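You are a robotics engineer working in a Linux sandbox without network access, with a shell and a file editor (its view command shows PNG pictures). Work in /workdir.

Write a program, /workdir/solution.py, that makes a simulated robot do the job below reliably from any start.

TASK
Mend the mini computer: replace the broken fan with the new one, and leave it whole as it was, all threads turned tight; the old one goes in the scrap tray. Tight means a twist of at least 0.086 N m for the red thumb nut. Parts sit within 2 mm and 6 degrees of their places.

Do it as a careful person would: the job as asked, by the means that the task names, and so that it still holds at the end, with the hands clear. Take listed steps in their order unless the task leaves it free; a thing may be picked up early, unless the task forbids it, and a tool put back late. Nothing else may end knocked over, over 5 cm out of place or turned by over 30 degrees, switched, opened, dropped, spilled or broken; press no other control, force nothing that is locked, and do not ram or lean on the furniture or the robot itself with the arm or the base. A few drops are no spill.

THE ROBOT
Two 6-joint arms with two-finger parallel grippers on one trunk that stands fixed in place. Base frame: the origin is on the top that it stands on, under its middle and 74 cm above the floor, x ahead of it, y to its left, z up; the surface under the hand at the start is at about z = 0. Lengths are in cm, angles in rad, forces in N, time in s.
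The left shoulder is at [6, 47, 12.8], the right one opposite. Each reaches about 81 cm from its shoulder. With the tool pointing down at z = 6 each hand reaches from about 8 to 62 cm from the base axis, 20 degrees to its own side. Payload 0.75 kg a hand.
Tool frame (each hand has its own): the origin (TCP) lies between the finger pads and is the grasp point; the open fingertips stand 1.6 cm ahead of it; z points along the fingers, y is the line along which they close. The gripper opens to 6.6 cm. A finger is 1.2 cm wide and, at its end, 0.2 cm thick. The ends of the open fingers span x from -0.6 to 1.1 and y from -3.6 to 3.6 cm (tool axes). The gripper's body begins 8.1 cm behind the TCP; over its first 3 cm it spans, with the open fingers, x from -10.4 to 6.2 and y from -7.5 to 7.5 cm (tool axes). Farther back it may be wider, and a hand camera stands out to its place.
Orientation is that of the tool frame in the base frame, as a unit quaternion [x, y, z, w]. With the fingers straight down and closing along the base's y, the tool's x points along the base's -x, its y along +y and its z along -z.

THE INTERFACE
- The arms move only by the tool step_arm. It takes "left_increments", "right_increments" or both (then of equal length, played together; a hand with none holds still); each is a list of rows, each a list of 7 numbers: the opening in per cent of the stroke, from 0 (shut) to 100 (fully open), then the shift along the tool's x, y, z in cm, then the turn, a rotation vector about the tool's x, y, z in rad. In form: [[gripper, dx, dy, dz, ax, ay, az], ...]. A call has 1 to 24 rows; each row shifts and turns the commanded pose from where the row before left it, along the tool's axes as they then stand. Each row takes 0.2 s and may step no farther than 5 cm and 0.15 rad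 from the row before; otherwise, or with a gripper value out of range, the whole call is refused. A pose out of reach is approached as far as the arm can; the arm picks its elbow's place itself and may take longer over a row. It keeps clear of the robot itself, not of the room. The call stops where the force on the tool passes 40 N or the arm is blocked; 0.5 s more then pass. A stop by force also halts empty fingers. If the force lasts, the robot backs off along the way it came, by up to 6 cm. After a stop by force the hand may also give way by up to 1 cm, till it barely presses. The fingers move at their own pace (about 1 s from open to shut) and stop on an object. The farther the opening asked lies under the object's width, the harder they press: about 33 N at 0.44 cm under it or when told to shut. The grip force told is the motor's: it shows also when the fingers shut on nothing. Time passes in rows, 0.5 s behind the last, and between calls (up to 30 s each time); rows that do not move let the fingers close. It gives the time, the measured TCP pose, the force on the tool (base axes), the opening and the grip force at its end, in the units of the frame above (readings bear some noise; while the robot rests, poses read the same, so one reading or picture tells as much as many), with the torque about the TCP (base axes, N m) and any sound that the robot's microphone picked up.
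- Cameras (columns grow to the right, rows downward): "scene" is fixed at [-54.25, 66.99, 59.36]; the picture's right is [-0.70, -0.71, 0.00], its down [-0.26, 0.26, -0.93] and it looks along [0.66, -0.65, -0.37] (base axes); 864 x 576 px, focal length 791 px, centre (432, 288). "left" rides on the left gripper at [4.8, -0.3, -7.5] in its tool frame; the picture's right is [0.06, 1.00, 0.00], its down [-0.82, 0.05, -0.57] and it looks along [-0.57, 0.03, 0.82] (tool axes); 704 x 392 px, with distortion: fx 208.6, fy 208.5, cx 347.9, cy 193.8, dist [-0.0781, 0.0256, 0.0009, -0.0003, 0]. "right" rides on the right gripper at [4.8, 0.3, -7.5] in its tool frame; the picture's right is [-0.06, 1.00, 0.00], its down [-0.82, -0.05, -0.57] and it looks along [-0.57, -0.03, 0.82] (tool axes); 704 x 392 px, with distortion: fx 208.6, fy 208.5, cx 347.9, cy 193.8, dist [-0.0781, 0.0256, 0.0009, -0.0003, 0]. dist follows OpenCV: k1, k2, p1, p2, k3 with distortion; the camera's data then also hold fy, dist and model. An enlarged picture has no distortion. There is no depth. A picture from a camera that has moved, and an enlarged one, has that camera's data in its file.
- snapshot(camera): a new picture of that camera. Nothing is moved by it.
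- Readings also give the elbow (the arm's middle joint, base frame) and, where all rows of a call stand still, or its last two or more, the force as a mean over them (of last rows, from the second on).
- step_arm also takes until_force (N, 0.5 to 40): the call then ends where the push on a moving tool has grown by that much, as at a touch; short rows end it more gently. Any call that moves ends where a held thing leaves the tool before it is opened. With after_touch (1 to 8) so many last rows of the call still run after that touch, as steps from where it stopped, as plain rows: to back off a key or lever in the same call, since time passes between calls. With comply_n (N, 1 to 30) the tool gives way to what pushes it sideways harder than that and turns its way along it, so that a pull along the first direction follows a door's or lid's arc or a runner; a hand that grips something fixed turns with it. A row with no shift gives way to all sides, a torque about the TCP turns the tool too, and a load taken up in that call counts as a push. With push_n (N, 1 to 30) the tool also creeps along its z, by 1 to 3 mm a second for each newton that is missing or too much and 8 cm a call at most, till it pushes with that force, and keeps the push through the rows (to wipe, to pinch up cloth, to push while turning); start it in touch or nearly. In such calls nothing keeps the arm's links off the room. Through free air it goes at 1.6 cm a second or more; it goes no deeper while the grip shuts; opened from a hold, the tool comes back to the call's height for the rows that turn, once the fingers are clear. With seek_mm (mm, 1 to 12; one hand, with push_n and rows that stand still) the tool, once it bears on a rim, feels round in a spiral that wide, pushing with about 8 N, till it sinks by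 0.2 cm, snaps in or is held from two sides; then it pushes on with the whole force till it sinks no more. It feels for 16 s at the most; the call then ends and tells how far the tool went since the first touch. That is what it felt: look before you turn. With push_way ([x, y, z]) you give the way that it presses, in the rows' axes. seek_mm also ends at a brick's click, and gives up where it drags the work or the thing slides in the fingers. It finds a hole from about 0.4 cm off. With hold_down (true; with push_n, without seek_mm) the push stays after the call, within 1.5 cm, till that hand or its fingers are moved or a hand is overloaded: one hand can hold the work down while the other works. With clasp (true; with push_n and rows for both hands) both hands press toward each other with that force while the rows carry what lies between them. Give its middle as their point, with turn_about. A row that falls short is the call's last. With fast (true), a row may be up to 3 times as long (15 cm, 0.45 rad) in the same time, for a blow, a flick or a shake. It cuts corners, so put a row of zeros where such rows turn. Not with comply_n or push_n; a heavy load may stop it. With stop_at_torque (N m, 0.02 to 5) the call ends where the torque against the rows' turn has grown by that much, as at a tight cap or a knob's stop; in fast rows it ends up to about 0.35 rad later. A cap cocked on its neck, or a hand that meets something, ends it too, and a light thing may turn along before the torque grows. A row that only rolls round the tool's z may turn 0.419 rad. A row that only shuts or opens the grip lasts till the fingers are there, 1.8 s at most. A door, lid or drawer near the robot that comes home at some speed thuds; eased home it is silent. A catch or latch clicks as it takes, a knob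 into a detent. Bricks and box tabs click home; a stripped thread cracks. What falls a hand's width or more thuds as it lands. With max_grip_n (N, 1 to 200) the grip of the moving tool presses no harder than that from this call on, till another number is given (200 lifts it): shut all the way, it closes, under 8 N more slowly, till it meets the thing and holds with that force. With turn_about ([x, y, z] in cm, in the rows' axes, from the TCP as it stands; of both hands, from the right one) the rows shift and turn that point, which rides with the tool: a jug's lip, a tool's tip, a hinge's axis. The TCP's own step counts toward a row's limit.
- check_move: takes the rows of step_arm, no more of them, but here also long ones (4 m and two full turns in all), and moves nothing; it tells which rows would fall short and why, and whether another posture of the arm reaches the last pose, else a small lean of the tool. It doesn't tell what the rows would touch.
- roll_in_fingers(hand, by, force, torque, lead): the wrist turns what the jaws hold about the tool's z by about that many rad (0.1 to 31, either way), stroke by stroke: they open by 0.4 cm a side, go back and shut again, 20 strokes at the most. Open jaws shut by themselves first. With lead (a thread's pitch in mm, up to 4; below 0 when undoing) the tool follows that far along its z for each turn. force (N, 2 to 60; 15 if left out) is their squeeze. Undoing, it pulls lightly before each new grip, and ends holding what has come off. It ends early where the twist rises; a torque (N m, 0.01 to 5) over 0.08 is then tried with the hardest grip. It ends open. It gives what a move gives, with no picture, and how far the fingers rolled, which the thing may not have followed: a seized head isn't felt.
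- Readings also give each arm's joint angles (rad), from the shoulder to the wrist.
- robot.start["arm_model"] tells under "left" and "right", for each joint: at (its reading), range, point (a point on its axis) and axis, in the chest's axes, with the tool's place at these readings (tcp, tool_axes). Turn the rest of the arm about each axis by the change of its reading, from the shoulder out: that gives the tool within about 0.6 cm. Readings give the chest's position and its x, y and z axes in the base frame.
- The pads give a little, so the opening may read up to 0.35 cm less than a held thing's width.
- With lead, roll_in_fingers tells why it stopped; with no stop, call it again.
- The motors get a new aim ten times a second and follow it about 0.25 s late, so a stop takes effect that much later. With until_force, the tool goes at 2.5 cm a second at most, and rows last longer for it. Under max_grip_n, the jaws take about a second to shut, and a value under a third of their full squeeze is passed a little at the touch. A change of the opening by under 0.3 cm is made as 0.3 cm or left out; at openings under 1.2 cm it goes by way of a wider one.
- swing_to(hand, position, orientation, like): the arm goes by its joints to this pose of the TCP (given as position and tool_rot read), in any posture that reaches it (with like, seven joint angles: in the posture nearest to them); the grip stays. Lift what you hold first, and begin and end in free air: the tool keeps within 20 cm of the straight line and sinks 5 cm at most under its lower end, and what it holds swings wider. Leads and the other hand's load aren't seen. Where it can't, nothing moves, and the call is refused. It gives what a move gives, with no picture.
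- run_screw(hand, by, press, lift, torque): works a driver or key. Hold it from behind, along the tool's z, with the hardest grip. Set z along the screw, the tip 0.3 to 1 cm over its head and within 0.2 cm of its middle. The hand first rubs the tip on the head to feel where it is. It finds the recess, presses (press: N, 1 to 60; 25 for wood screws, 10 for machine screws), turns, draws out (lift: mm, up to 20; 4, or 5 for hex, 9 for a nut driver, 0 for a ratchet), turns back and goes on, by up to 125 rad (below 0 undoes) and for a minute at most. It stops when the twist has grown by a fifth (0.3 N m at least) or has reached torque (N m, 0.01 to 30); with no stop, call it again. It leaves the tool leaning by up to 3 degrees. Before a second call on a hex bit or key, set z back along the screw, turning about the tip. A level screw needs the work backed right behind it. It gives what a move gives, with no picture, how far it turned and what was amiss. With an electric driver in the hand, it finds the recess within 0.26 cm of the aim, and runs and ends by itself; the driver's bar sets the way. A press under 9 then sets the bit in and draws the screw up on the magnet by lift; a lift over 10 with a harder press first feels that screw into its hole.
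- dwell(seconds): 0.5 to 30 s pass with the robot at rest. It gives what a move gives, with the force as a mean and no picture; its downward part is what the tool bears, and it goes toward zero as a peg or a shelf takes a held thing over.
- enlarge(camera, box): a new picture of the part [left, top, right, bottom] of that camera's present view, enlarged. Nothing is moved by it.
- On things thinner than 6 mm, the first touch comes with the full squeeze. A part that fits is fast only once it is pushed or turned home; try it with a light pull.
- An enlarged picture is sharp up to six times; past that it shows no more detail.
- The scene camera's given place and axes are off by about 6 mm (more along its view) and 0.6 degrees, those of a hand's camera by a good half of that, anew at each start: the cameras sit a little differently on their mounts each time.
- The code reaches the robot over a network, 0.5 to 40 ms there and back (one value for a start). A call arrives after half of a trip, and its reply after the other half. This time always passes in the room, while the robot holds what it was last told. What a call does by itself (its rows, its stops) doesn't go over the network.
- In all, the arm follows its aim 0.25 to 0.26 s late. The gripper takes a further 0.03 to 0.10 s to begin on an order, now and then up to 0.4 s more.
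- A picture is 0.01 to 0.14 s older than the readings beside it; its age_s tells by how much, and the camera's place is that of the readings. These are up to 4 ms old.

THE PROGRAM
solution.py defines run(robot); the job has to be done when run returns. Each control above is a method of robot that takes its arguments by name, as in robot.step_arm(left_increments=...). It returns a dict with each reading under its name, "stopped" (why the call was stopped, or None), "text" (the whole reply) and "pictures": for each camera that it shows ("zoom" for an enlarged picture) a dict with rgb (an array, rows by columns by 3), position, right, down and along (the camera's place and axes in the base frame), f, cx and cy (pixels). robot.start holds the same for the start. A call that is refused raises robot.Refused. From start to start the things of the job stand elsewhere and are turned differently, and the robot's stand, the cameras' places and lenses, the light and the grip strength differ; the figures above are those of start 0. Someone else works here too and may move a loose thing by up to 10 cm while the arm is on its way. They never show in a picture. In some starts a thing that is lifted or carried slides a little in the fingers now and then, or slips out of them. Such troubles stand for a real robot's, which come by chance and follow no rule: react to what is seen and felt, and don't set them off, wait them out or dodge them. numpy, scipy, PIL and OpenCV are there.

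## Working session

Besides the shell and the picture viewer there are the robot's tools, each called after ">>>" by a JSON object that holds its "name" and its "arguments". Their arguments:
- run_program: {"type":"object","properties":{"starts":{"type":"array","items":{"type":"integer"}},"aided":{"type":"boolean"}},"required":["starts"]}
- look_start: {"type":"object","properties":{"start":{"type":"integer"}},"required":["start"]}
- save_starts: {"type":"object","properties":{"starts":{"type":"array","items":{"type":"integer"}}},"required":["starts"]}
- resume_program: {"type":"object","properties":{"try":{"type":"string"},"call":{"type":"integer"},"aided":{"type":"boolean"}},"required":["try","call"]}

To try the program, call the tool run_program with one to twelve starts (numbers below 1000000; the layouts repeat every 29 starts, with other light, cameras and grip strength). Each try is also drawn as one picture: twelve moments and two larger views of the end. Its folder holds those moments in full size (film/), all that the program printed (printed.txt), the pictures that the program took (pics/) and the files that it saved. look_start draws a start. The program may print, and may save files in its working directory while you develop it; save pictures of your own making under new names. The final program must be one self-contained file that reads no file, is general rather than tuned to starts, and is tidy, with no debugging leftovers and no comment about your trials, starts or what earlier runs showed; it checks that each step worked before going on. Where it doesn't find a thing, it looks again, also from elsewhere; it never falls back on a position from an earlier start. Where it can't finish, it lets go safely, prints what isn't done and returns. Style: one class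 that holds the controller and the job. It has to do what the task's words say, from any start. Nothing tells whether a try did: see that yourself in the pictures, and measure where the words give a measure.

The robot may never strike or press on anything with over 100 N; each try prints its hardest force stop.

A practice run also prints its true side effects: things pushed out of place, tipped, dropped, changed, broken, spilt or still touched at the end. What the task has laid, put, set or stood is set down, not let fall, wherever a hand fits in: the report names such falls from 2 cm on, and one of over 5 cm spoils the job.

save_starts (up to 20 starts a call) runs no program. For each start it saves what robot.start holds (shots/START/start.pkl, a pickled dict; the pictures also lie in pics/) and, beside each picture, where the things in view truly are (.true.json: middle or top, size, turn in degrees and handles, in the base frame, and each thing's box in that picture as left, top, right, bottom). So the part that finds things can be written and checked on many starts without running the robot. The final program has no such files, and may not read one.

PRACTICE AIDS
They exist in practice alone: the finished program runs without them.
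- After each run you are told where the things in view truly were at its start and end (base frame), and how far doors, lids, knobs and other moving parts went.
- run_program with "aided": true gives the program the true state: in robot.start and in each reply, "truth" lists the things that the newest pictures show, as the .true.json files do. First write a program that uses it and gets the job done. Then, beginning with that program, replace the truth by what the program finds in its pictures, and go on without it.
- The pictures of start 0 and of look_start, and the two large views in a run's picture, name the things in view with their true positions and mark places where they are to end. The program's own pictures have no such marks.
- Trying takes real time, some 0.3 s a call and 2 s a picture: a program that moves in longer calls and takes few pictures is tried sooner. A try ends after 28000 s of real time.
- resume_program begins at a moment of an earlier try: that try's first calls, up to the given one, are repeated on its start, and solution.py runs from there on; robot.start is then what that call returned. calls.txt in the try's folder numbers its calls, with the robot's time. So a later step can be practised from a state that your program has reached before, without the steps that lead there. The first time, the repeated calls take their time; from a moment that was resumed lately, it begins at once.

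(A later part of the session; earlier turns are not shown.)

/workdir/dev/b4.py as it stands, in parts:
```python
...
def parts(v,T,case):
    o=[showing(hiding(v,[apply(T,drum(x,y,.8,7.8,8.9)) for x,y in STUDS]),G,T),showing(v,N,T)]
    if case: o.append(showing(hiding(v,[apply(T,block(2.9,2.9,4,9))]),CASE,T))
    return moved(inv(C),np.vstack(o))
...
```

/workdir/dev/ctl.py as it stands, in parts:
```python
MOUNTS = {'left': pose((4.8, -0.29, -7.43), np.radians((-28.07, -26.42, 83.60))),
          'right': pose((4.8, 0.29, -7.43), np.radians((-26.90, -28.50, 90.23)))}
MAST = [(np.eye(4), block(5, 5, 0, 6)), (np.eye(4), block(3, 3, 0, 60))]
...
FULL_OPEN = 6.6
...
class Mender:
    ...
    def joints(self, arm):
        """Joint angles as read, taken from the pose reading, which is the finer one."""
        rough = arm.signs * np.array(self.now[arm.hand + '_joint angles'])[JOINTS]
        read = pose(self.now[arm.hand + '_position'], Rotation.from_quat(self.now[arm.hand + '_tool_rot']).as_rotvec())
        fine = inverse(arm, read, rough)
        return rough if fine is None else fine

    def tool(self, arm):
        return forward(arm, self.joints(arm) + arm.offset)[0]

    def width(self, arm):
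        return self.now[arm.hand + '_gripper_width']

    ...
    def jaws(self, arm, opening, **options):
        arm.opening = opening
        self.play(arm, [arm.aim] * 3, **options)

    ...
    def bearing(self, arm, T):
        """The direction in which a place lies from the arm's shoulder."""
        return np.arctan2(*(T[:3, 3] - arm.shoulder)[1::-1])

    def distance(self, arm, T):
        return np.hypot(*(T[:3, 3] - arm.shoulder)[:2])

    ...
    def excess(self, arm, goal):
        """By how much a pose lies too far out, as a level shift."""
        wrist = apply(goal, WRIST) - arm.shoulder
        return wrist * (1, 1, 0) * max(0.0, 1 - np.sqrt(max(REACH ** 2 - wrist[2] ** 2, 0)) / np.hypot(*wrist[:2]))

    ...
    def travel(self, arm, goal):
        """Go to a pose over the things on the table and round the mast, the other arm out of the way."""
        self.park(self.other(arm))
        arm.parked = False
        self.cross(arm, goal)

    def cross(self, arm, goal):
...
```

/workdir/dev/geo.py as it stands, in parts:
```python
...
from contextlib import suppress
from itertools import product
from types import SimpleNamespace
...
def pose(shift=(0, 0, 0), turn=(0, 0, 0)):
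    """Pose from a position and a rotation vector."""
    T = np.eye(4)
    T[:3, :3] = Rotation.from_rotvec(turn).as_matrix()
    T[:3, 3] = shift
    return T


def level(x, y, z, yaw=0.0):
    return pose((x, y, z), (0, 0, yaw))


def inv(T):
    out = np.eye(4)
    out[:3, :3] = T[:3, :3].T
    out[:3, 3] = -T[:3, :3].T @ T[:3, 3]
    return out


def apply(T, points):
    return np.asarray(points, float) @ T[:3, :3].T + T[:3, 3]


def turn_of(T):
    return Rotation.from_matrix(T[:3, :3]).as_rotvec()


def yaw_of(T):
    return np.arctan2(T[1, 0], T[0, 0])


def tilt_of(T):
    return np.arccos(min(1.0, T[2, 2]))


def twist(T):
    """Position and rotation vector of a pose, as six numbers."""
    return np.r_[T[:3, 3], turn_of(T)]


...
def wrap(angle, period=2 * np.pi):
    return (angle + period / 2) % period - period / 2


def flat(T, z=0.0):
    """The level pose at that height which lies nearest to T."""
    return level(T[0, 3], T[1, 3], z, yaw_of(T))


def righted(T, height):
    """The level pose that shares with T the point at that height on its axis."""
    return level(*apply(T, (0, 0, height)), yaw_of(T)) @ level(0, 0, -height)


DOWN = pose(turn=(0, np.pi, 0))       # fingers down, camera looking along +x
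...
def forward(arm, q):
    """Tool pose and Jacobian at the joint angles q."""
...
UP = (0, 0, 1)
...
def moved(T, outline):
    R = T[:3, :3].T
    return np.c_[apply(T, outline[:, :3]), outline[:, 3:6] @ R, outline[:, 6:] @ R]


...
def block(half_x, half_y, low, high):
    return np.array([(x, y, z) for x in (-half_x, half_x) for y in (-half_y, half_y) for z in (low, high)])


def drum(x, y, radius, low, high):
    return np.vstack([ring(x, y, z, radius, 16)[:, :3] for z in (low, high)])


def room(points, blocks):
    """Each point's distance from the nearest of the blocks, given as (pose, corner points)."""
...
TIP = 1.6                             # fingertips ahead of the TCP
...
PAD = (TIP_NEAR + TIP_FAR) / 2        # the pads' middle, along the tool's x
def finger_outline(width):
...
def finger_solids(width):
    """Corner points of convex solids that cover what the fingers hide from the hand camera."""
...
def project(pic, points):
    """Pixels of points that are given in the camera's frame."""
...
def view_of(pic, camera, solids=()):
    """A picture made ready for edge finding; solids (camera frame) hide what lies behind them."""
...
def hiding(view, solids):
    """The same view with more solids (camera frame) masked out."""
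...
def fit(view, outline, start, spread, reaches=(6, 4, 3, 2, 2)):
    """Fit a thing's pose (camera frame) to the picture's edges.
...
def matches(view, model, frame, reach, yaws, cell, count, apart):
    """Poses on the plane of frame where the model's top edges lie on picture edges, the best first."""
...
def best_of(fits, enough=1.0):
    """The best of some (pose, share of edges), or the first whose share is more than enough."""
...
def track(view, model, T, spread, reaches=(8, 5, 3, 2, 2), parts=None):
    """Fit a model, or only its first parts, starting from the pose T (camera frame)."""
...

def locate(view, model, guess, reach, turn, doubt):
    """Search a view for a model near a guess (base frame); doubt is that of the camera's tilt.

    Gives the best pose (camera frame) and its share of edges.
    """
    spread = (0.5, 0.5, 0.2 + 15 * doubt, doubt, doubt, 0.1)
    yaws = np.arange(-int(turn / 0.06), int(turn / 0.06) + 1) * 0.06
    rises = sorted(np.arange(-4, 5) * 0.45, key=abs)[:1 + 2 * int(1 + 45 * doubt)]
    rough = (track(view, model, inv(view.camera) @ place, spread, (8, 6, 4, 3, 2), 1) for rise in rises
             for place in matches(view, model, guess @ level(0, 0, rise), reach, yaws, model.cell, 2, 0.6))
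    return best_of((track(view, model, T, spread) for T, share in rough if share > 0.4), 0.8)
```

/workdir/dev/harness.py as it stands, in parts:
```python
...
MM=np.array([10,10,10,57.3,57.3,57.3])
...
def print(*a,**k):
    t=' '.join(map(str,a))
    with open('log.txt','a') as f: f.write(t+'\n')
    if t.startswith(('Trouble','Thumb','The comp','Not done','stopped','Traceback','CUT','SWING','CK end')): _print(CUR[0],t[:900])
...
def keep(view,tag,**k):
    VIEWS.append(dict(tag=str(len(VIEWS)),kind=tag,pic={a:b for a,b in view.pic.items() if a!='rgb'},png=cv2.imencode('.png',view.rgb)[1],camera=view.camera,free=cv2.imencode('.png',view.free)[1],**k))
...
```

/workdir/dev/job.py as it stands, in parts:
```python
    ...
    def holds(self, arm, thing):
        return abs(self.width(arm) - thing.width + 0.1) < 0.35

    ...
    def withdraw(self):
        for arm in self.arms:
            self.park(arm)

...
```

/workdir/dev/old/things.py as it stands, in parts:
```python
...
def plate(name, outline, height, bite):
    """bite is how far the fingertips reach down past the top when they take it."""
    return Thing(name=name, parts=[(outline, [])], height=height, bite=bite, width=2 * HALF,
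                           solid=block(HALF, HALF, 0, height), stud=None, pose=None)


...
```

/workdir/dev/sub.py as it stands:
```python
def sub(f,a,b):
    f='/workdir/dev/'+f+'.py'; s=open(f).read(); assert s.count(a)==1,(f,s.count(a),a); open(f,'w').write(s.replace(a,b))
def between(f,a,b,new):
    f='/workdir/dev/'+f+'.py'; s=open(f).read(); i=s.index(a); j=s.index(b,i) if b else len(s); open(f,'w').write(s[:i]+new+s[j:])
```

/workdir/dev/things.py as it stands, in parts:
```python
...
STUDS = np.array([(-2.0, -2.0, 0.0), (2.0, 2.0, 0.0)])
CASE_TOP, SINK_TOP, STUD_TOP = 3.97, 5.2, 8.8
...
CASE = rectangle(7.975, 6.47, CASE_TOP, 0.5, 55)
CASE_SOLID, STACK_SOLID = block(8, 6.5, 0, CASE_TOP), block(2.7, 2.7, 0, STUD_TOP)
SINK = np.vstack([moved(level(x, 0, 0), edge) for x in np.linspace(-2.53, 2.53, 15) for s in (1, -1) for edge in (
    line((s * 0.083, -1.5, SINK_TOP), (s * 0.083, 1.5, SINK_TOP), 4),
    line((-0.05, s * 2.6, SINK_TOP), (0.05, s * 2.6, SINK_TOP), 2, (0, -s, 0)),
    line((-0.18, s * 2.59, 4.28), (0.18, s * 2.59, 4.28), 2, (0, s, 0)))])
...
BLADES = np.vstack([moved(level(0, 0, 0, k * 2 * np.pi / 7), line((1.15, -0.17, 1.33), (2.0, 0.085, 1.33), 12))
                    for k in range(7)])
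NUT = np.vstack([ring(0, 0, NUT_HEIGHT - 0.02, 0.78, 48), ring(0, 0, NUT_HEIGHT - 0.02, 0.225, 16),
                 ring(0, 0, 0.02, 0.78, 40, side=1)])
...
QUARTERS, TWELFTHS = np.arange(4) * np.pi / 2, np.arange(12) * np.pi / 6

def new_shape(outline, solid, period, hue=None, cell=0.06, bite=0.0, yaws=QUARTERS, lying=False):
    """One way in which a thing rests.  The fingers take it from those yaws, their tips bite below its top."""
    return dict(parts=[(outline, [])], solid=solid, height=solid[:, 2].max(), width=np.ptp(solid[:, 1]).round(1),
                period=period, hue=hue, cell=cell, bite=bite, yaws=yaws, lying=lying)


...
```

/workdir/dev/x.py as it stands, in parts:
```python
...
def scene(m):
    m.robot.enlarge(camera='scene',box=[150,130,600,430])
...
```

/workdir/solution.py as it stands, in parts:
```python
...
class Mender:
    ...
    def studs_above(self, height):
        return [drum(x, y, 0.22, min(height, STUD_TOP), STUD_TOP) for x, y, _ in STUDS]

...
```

```bash
cd /workdir; cat > dev/see.py <<'EOF'

    # ------------------------------------------------------------ cameras
    def look(self, eye, points=None):
        """A picture of a hand's or the scene's camera, enlarged around the given points if there are any."""
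        if points is None:
            pic = self.robot.snapshot(camera=eye.hand)['pictures'][eye.hand]
            eye.lens = {key: value for key, value in pic.items() if key != 'rgb'}
            eye.size = np.array(np.shape(pic['rgb'])[1::-1])
        if eye is self.scene:
            turn = Rotation.from_matrix(np.transpose([eye.lens[axis] for axis in ('right', 'down', 'along')]))
            camera, fingers = pose(eye.lens['position']) @ eye.turn @ pose(turn=turn.as_rotvec()), []
        else:
            camera = self.tool(eye) @ eye.mount
            fingers = [apply(inv(eye.mount), solid) for solid in finger_solids(self.width(eye))]
        if points is not None:
            u = project(eye.lens, apply(inv(camera), points))
            low, high = np.clip(u.min(0), 0, eye.size - 40), np.clip(u.max(0), 40, eye.size)
            half = eye.size * np.clip(((high - low) / eye.size).max(), 0.19, 0.7) / 2
            middle = np.clip((low + high) / 2, half, eye.size - half)
            box = [int(v) for v in (*(middle - half), *(middle + half))]
            pic = self.robot.enlarge(camera=eye.hand, box=box)['pictures']['zoom']
        return view_of(pic, camera, fingers)

    def past_load(self, eye, view):
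        return hiding(view, [apply(inv(eye.mount) @ eye.hold, eye.held.solid)]) if eye.held else view

    def find_mount(self, arm):
        """Measure from the open fingers where the camera sits on the hand, against another background
        if need be."""
        self.jaws(arm, FULL_OPEN)
        outline, spread = finger_outline(self.width(arm)), (0.4, 0.4, 0.4, 0.003, 0.003, 0.006)
        for roll in (arm.aim[5], 1.2, -1.2, 2.4):
            self.roll(arm, roll)
            arm.mount = MOUNTS[arm.hand]
            for points, step in ((None, 0.55), (apply(self.tool(arm), block(1.5, 3.9, 0, 2.2)), 0.2)):
                view = view_of(self.look(arm, points).pic, None)
                T, share = best_of(fit(view, outline, inv(pose(shift) @ arm.mount), spread, (12, 9, 6, 4, 3, 2, 2))
                                   for shift in product((0, -step, step), repeat=3))
                arm.mount = inv(T) if share else arm.mount
            print('mount', arm.hand, arm.mount[:3, 3].round(2), np.degrees(turn_of(inv(arm.mount) @ MOUNTS[arm.hand])).round(2), share)  #D
            keep(view, 'mount', T=inv(arm.mount), items=[(outline, inv(arm.mount))])  #D
            if share > 0.8:
                return
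        raise RuntimeError(f'the {arm.hand} fingers are not to be seen')

    def gauge(self, arm):
        """Find the errors of an arm's joint readings by looking at the computer from several sides."""
        sightings, arm.doubt = [], 0.08
        for height, side, roll, lean in ((19, 0, 0, 0), (15, 0, 0, 0), (16, 4, -0.8, 0), (16, -4, 0.8, 0),
                                         (12, 0, 1.5, 0), (12, 0, -2.0, 0), (15, 0, 0, 0.6)):
            if lean and arm is self.worker:
                continue
            self.travel(arm, self.over_computer(arm, height, side, roll, lean))
            if not sightings:
                self.find_mount(arm)
            view = self.see_computer(arm, 1.2 if sightings else 6.0)
            sightings.append((self.joints(arm), arm.mount @ view.computer))
            self.pc, misfit = self.fit_offsets(arm, sightings)
            arm.doubt = 0.02
        if misfit > 2.5:
            raise RuntimeError(f'the views of the {arm.hand} camera do not agree')
        arm.doubt, arm.pc = 0.01, self.pc

    def over_computer(self, arm, height, side, roll, lean):
        """A tool pose that points at the computer's top, leaning at least as far as the arm's reach needs."""
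        middle = level(*self.pc[:2, 3], 8, self.bearing(arm, self.pc))
        for tilt in np.arange(lean, 1.0, 0.05):
            goal = middle @ pose(turn=(0, -tilt, 0)) @ level(abs(side) / 2, side, height - 8 + 4 * tilt, roll) @ DOWN
            if not self.excess(arm, goal).any():
                break
        return goal

    def fit_offsets(self, arm, sightings):
        """Fit the joints' offsets so that all sightings show the computer level and at one place.
        Gives that pose, and the mean misfit in units of the sightings' scatter."""
        top, last = level(0, 0, 7.0), yaw_of(self.pc)

        def seen(offset):
            tops = [forward(arm, q + offset)[0] @ T @ top for q, T in sightings]
            return np.array([(*T[:2, 3], last + wrap(yaw_of(T) - last), T[2, 3] - top[2, 3], *T[:2, 2]) for T in tops])

        def misses(offset):
            found, q = seen(offset), sightings[0][0]
            found[:, :3] -= found[:, :3].mean(0)
            tip = (forward(arm, q + offset)[0] - forward(arm, q)[0])[:3, 3]
            return np.r_[offset / 0.07, tip / 0.7, (found / (0.04, 0.04, 0.004, 0.05, 0.005, 0.005)).ravel()]
        result = least_squares(misses, arm.offset, loss='soft_l1')
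        arm.offset = result.x
        x, y, yaw = np.median(seen(arm.offset)[:, :3], 0)
        print('  offsets', np.degrees(arm.offset).round(2), np.abs(result.fun[9:]).mean().round(2))  #D
        return level(x, y, 0, yaw), np.abs(result.fun[9:]).mean()

    def align_arms(self):
        """Correct each arm's turn about its shoulder, which its own views cannot show, so that both
        arms see the computer at one place."""
        left, right = self.arms
        lever = 30.0
        sweeps = [np.r_[np.cross(UP, arm.pc[:3, 3] - arm.shoulder)[:2], lever] for arm in self.arms]
        gap = np.r_[(right.pc - left.pc)[:2, 3], lever * wrap(yaw_of(right.pc) - yaw_of(left.pc))]
        for arm, turn in zip(self.arms, np.linalg.lstsq(np.c_[sweeps[0], -sweeps[1]], gap, rcond=None)[0]):
            arm.offset[0] += turn * arm.axes[0, 2]
            arm.pc = level(*arm.shoulder, turn) @ pose(-arm.shoulder) @ arm.pc
            print('  aligned', arm.hand, np.degrees(turn).round(2), arm.pc[:2, 3], np.degrees(yaw_of(arm.pc)).round(2))  #D

    def align_scene(self):
        """Correct the scene camera's direction by where it shows the computer."""
        self.withdraw()
        seen = self.scan(self.scene, self.computer(True), self.computer(), yaw_of(self.pc))
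        if seen is not None:
            shown, true = (apply(T, (0, 0, self.stack_top())) - self.scene.lens['position'] for T in (seen, self.pc))
            self.scene.turn = pose(turn=np.cross(shown, true) / (shown @ true)) @ self.scene.turn
            print('  scene', np.degrees(turn_of(self.scene.turn)))  #D

    # ------------------------------------------------------------ the computer as it now is
    def seat(self, thing):
        """Where a thing belongs in the computer's frame."""
        below = [] if thing is self.old_fan or thing is self.new_fan else [self.new_fan, self.filter, self.guard]
        seat = level(0, 0, SINK_TOP + sum(plate.height for plate in takewhile(lambda plate: plate is not thing, below)))
        return seat if thing.stud is None else seat @ pose(thing.stud)

    def plates(self):
        """The plates that are on the studs, from the bottom up."""
        return [thing for thing in self.things if thing.place is not None and thing.stud is None]

    def stack_top(self):
        return max([SINK_TOP] + [plate.place[2, 3] + plate.height for plate in self.plates()])

    def computer(self, case_only=False):
        """The model of the computer with all that is on it."""
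        plates, top = self.plates(), self.stack_top()
        tall = studs_above(top) + [apply(nut.place, nut.solid) for nut in self.nuts if nut.place is not None]
        model = SimpleNamespace(height=CASE_TOP, parts=[(CASE, tall + [block(2.85, 2.85, CASE_TOP, top)])], cell=0.1,
                                hue=None, period=np.pi, solid=CASE_SOLID, lying=False, shapes=[{}])
        if not plates:
            model.parts.append((SINK, tall))
        elif not case_only:
            model.height, model.cell = top, plates[-1].cell
            model.parts.insert(0, (moved(plates[-1].place, plates[-1].parts[0][0]), tall))
        return model

    # ------------------------------------------------------------ searching
    def scan(self, eye, outer, model, last, heights=(0.0,)):
        """Search a camera's whole picture for the outer model resting at one of the heights, and check
        likely places against the full one.  Gives the pose whose yaw is nearest to the last, or None."""
        view = self.past_load(eye, self.look(eye))
        keep(view, 'scan')  #D
        cell = 2.2 * outer.cell
        yaws = np.arange(0, outer.period + 0.01, 1.5 * cell / outer.solid[:, 0].max())
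        for height in heights:
            guesses = [guess for guess in matches(view, outer, level(18, 0, height), 42, yaws, cell, 10, 2.0)
                       if self.could_lie(model, guess)]
            for guess in guesses[:3]:
                found = self.confirm(eye, model, guess)
                if found is not None:
                    turn = wrap(yaw_of(found) - last, model.period) if model.period else 0.0
                    return level(*found[:3, 3], last + turn)
        return None

    def could_lie(self, model, guess):
        """Whether a place is neither in the air nor taken by another thing."""
        if not any(model is thing for thing in self.things) or model is self.tray:
            return True
        taken = [(thing.pose if thing.place is None else self.pc @ thing.place, thing.solid) for thing in self.things
                 if thing is not model and thing is not self.tray and (thing.pose, thing.place) != (None, None)]
        ground = CASE_SOLID if guess[2, 3] < SINK_TOP else STACK_SOLID
        return (room(apply(guess, (0, 0, 0.4)), taken + MAST) > 0.3
                and (guess[2, 3] < 1 or room(guess[:3, 3], [(self.pc, ground)]) < 0.5))

    def confirm(self, eye, model, guess):
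        """Check a guess in an enlarged picture, for each way in which the thing may rest.
        Gives the level pose at the guess's height that lies on the line of sight, or None."""
        view = self.past_load(eye, self.look(eye, apply(guess, model.solid * 1.2 + np.sign(model.solid))))
        for shape in model.shapes:
            vars(model).update(shape)
            T, share = best_of((locate(view, model, guess @ level(0, 0, 0, turn), 1.0, eye.doubt)
                                for turn in (np.arange(12) * np.pi / 12 if model.lying else [0])), 0.9)
            keep(view, 'scan', T=T, items=[(p, T) for p, _ in model.parts] if T is not None else [])  #D
            print('  scan', eye.hand, len(VIEWS) - 1, getattr(model, 'name', 'pc'), model.lying, guess[:3, 3], round(share, 2))  #D
            if share > 0.65:
                top = apply(view.camera @ T, (0, 0, model.height))
                sight = top - view.camera[:3, 3]
                top += sight * (guess[2, 3] + model.height - top[2]) / sight[2]
                return level(*top[:2], guess[2, 3], yaw_of(view.camera @ T))
        return None

    def search(self, arm, last, *wanted):
        """Look from one place after another: around the last known pose, then all over the table."""
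        places = []
        if last is not None:
            over = level(*last[:2, 3], 21, self.bearing(arm, last))
            places = [(arm, over @ level(ahead, side, 0) @ DOWN) for ahead, side in ((3, 0), (-6, 4), (10, -4))]
        places.append((self.scene, None))
        places += [(eye, level(x, 0.35 * eye.shoulder[1], 30) @ DOWN) for x in (24, 10, 37) for eye in self.arms]
        for eye, goal in places:
            if goal is None:
                self.withdraw()
            else:
                self.travel(eye, goal)
            found = self.scan(eye, *wanted)
            if found is not None:
                return found
        return None

    def find_computer(self):
        last = -1.73 if self.pc is None else yaw_of(self.pc)
        found = self.search(self.worker, self.pc, self.computer(True), self.computer(), last)
        if found is None:
            raise RuntimeError('the computer is not to be seen')
        self.pc, self.lost = found, False
        self.choose_worker()

    def choose_worker(self):
        self.worker, self.helper = sorted(self.arms, key=lambda arm: max(
            self.distance(arm, self.pc @ pose(stud)) for stud in STUDS))

    def find(self, arm, thing):
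        """Search for a loose thing, which may have been moved, or have fallen on the table or the computer."""
        last, heights = (0.0, [0.0]) if thing.pose is None else (yaw_of(thing.pose), [0.0, CASE_TOP, self.stack_top()])
        found = self.search(arm, thing.pose, SimpleNamespace(**thing.shapes[0]), thing, last, heights)
        if found is None:
            raise RuntimeError(f'the {thing.name} is not to be seen')
        thing.pose, thing.astray = found, False

    # ------------------------------------------------------------ measuring
    def see_computer(self, arm, reach=0.8, case_only=False):
        """Measure where the computer is, which should be within reach of where it was."""
        view = self.look(arm, apply(self.pc, np.vstack([block(3 + reach, 3 + reach, 6, 9), block(5, 5, 4, 4)])))
        model, bare = self.computer(case_only), self.past_load(arm, view)
        T, share = track(bare, model, inv(view.camera) @ righted(self.pc, model.height),
                         (0.3, 0.3, 0.3, arm.doubt, arm.doubt, 0.05), (10, 8, 5, 3, 2, 2))
        if share < 0.8:
            print('  tracking', share)  #D
            T, share = best_of([(T, share), locate(bare, model, flat(self.pc), reach, arm.doubt)])
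        keep(bare, 'pc', T=T, items=[(p, T) for p, _ in model.parts] if share else [])  #D
        if share < 0.6:
            self.lost = True
            raise RuntimeError('the computer is not where it was')
        self.pc, view.computer = view.camera @ T, T
        print(' pc', len(VIEWS) - 1, round(share, 2), apply(self.pc, (0, 0, 7.8)), np.degrees([yaw_of(self.pc), tilt_of(self.pc)]))  #D
        return view

    def past_studs(self, view, plate, place):
        return hiding(view, [apply(view.computer, stud) for stud in studs_above(place[2, 3] + plate.height)])

    def see_plate(self, arm, plate, reach=0.8):
        """Measure how the top plate sits on the studs; it may have sunk or tipped since it was last seen."""
        view = self.see_computer(arm, reach, True)
        across = np.array([1, -1, 0]) / np.sqrt(2)
        guesses = [plate.place] + [
            level(0, 0, height, yaw_of(plate.place)) @ pose(turn=tip * across) for tip in (0, 0.1, -0.1, 0.2, -0.2)
            for height in np.arange(self.seat(plate)[2, 3], STUD_TOP + 0.5, 0.3)]
        T, share = best_of((track(self.past_studs(view, plate, guess), plate, view.computer @ guess,
                                  (0.2, 0.2, 0.2, 0.05, 0.05, 0.05)) for guess in guesses), 0.85)
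        keep(view, 'plate', T=T, items=[(plate.parts[0][0], T)] if share else [])  #D
        if share < 0.65:
            plate.pose, plate.place, plate.astray = flat(self.pc @ plate.place), None, True
            raise RuntimeError(f'the {plate.name} is not on the studs')
        plate.place = inv(view.computer) @ T
        print(' plate', len(VIEWS) - 1, round(share, 2), (twist(inv(self.seat(plate)) @ plate.place) * MM).round(1))  #D

    def see_nut(self, arm, nut):
        """Measure how far a nut on its stud stands above its seat."""
        view, (x, y, seat) = self.see_computer(arm), self.seat(nut)[:3, 3]
        T, share = best_of((fit(view, NUT, view.computer @ level(x, y, height), (0.04, 0.04, 0.3, 0.002, 0.002, 0.002))
                            for height in (nut.place[2, 3], *(seat + np.arange(0, 0.9, 0.2)))), 0.75)
        print('  nut', (inv(view.computer @ level(x, y, seat)) @ T)[:3, 3] if share else None, round(share, 2))  #D
        if share < 0.5:
            nut.pose, nut.place, nut.astray = flat(self.pc @ nut.place), None, True
            raise RuntimeError('a thumb nut is not on its stud')
        nut.place = level(x, y, (inv(view.computer) @ T)[2, 3])
        return nut.place[2, 3] - seat

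    def see_load(self, arm, view=None):
        """Measure how the held thing lies in the fingers, where it may have slid."""
        thing = arm.held
        if not self.holds(arm, thing):
            raise RuntimeError(f'the {thing.name} has slipped from the fingers')
        view = view or self.look(arm, apply(self.tool(arm) @ arm.hold, block(3.2, 3.2, 0, 1.5)))
        if thing.place is not None:
            view = self.past_studs(view, thing, thing.place)
        middle = pose((PAD, 0, TIP - thing.bite / 2))
        guesses = (inv(arm.mount) @ middle @ pose((x, 0, z), (0, turn, 0)) @ inv(middle) @ arm.hold
                   for turn, x, z in product((0, 0.1, -0.1, 0.25, -0.25), (0, 0.3, -0.3, 0.6, -0.6), (0, 0.3)))
        T, share = best_of((track(view, thing, guess, (0.2, 0.2, 0.2, 0.06, 0.06, 0.02), (8, 6, 4, 3, 2, 2))
                            for guess in guesses), 0.8)
        keep(view, 'load', T=T, items=[(thing.parts[0][0], T)] if share else [])  #D
        if share < 0.6:
            raise RuntimeError(f'the {thing.name} is not to be seen in the fingers')
        print(' load', len(VIEWS) - 1, round(share, 2), (twist(inv(arm.hold) @ arm.mount @ T) * MM).round(1))  #D
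        arm.hold = arm.mount @ T

    def see_loose(self, arm, thing, reach):
        """Measure where a loose thing lies, which should be within reach of where it was.  The new fan's
        blades tell its four sides apart."""
        half = max(thing.solid[:, :2].max() + reach + 0.5, 3.5)
        view = self.past_load(arm, self.look(arm, apply(thing.pose, block(half, half, 0, thing.height))))
        T, share = locate(view, thing, thing.pose, reach, arm.doubt)
        keep(view, 'loose', T=T, items=[(thing.parts[0][0], T)] if T is not None else [])  #D
        print(' loose', len(VIEWS) - 1, round(share, 2), (twist(inv(thing.pose) @ view.camera @ T) * MM).round(1) if share else '')  #D
        if share < 0.6:
            thing.astray = True
            raise RuntimeError(f'the {thing.name} is not where it was')
        if thing is self.new_fan:
            T = max((T @ level(0, 0, 0, turn) for turn in QUARTERS),
                    key=lambda turned: fit(view, BLADES, turned, np.full(6, 0.001), (3, 2))[1])
        thing.pose = view.camera @ T
EOF
cat > /tmp/e2.py <<'EOF'
exec(open('/workdir/dev/sub.py').read())
sub('geo','from itertools import product','from itertools import product, takewhile')
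sub('geo','def locate(view, model, guess, reach, turn, doubt):','def locate(view, model, guess, reach, doubt):')
sub('geo','    yaws = np.arange(-int(turn / 0.06), int(turn / 0.06) + 1) * 0.06\n','    yaws = np.arange(-2, 3) * 0.06 if model.period else [0.0]\n')
sub('things','def new_shape','''def studs_above(height):
    return [drum(x, y, 0.22, min(height, STUD_TOP), STUD_TOP) for x, y, _ in STUDS]


def new_shape''')
sub('see','''and (thing.pose, thing.place) != (None, None)]''','''and (thing.pose is not None or thing.place is not None)]''')
EOF
python3 /tmp/e2.py
```

```text
(no output)
```

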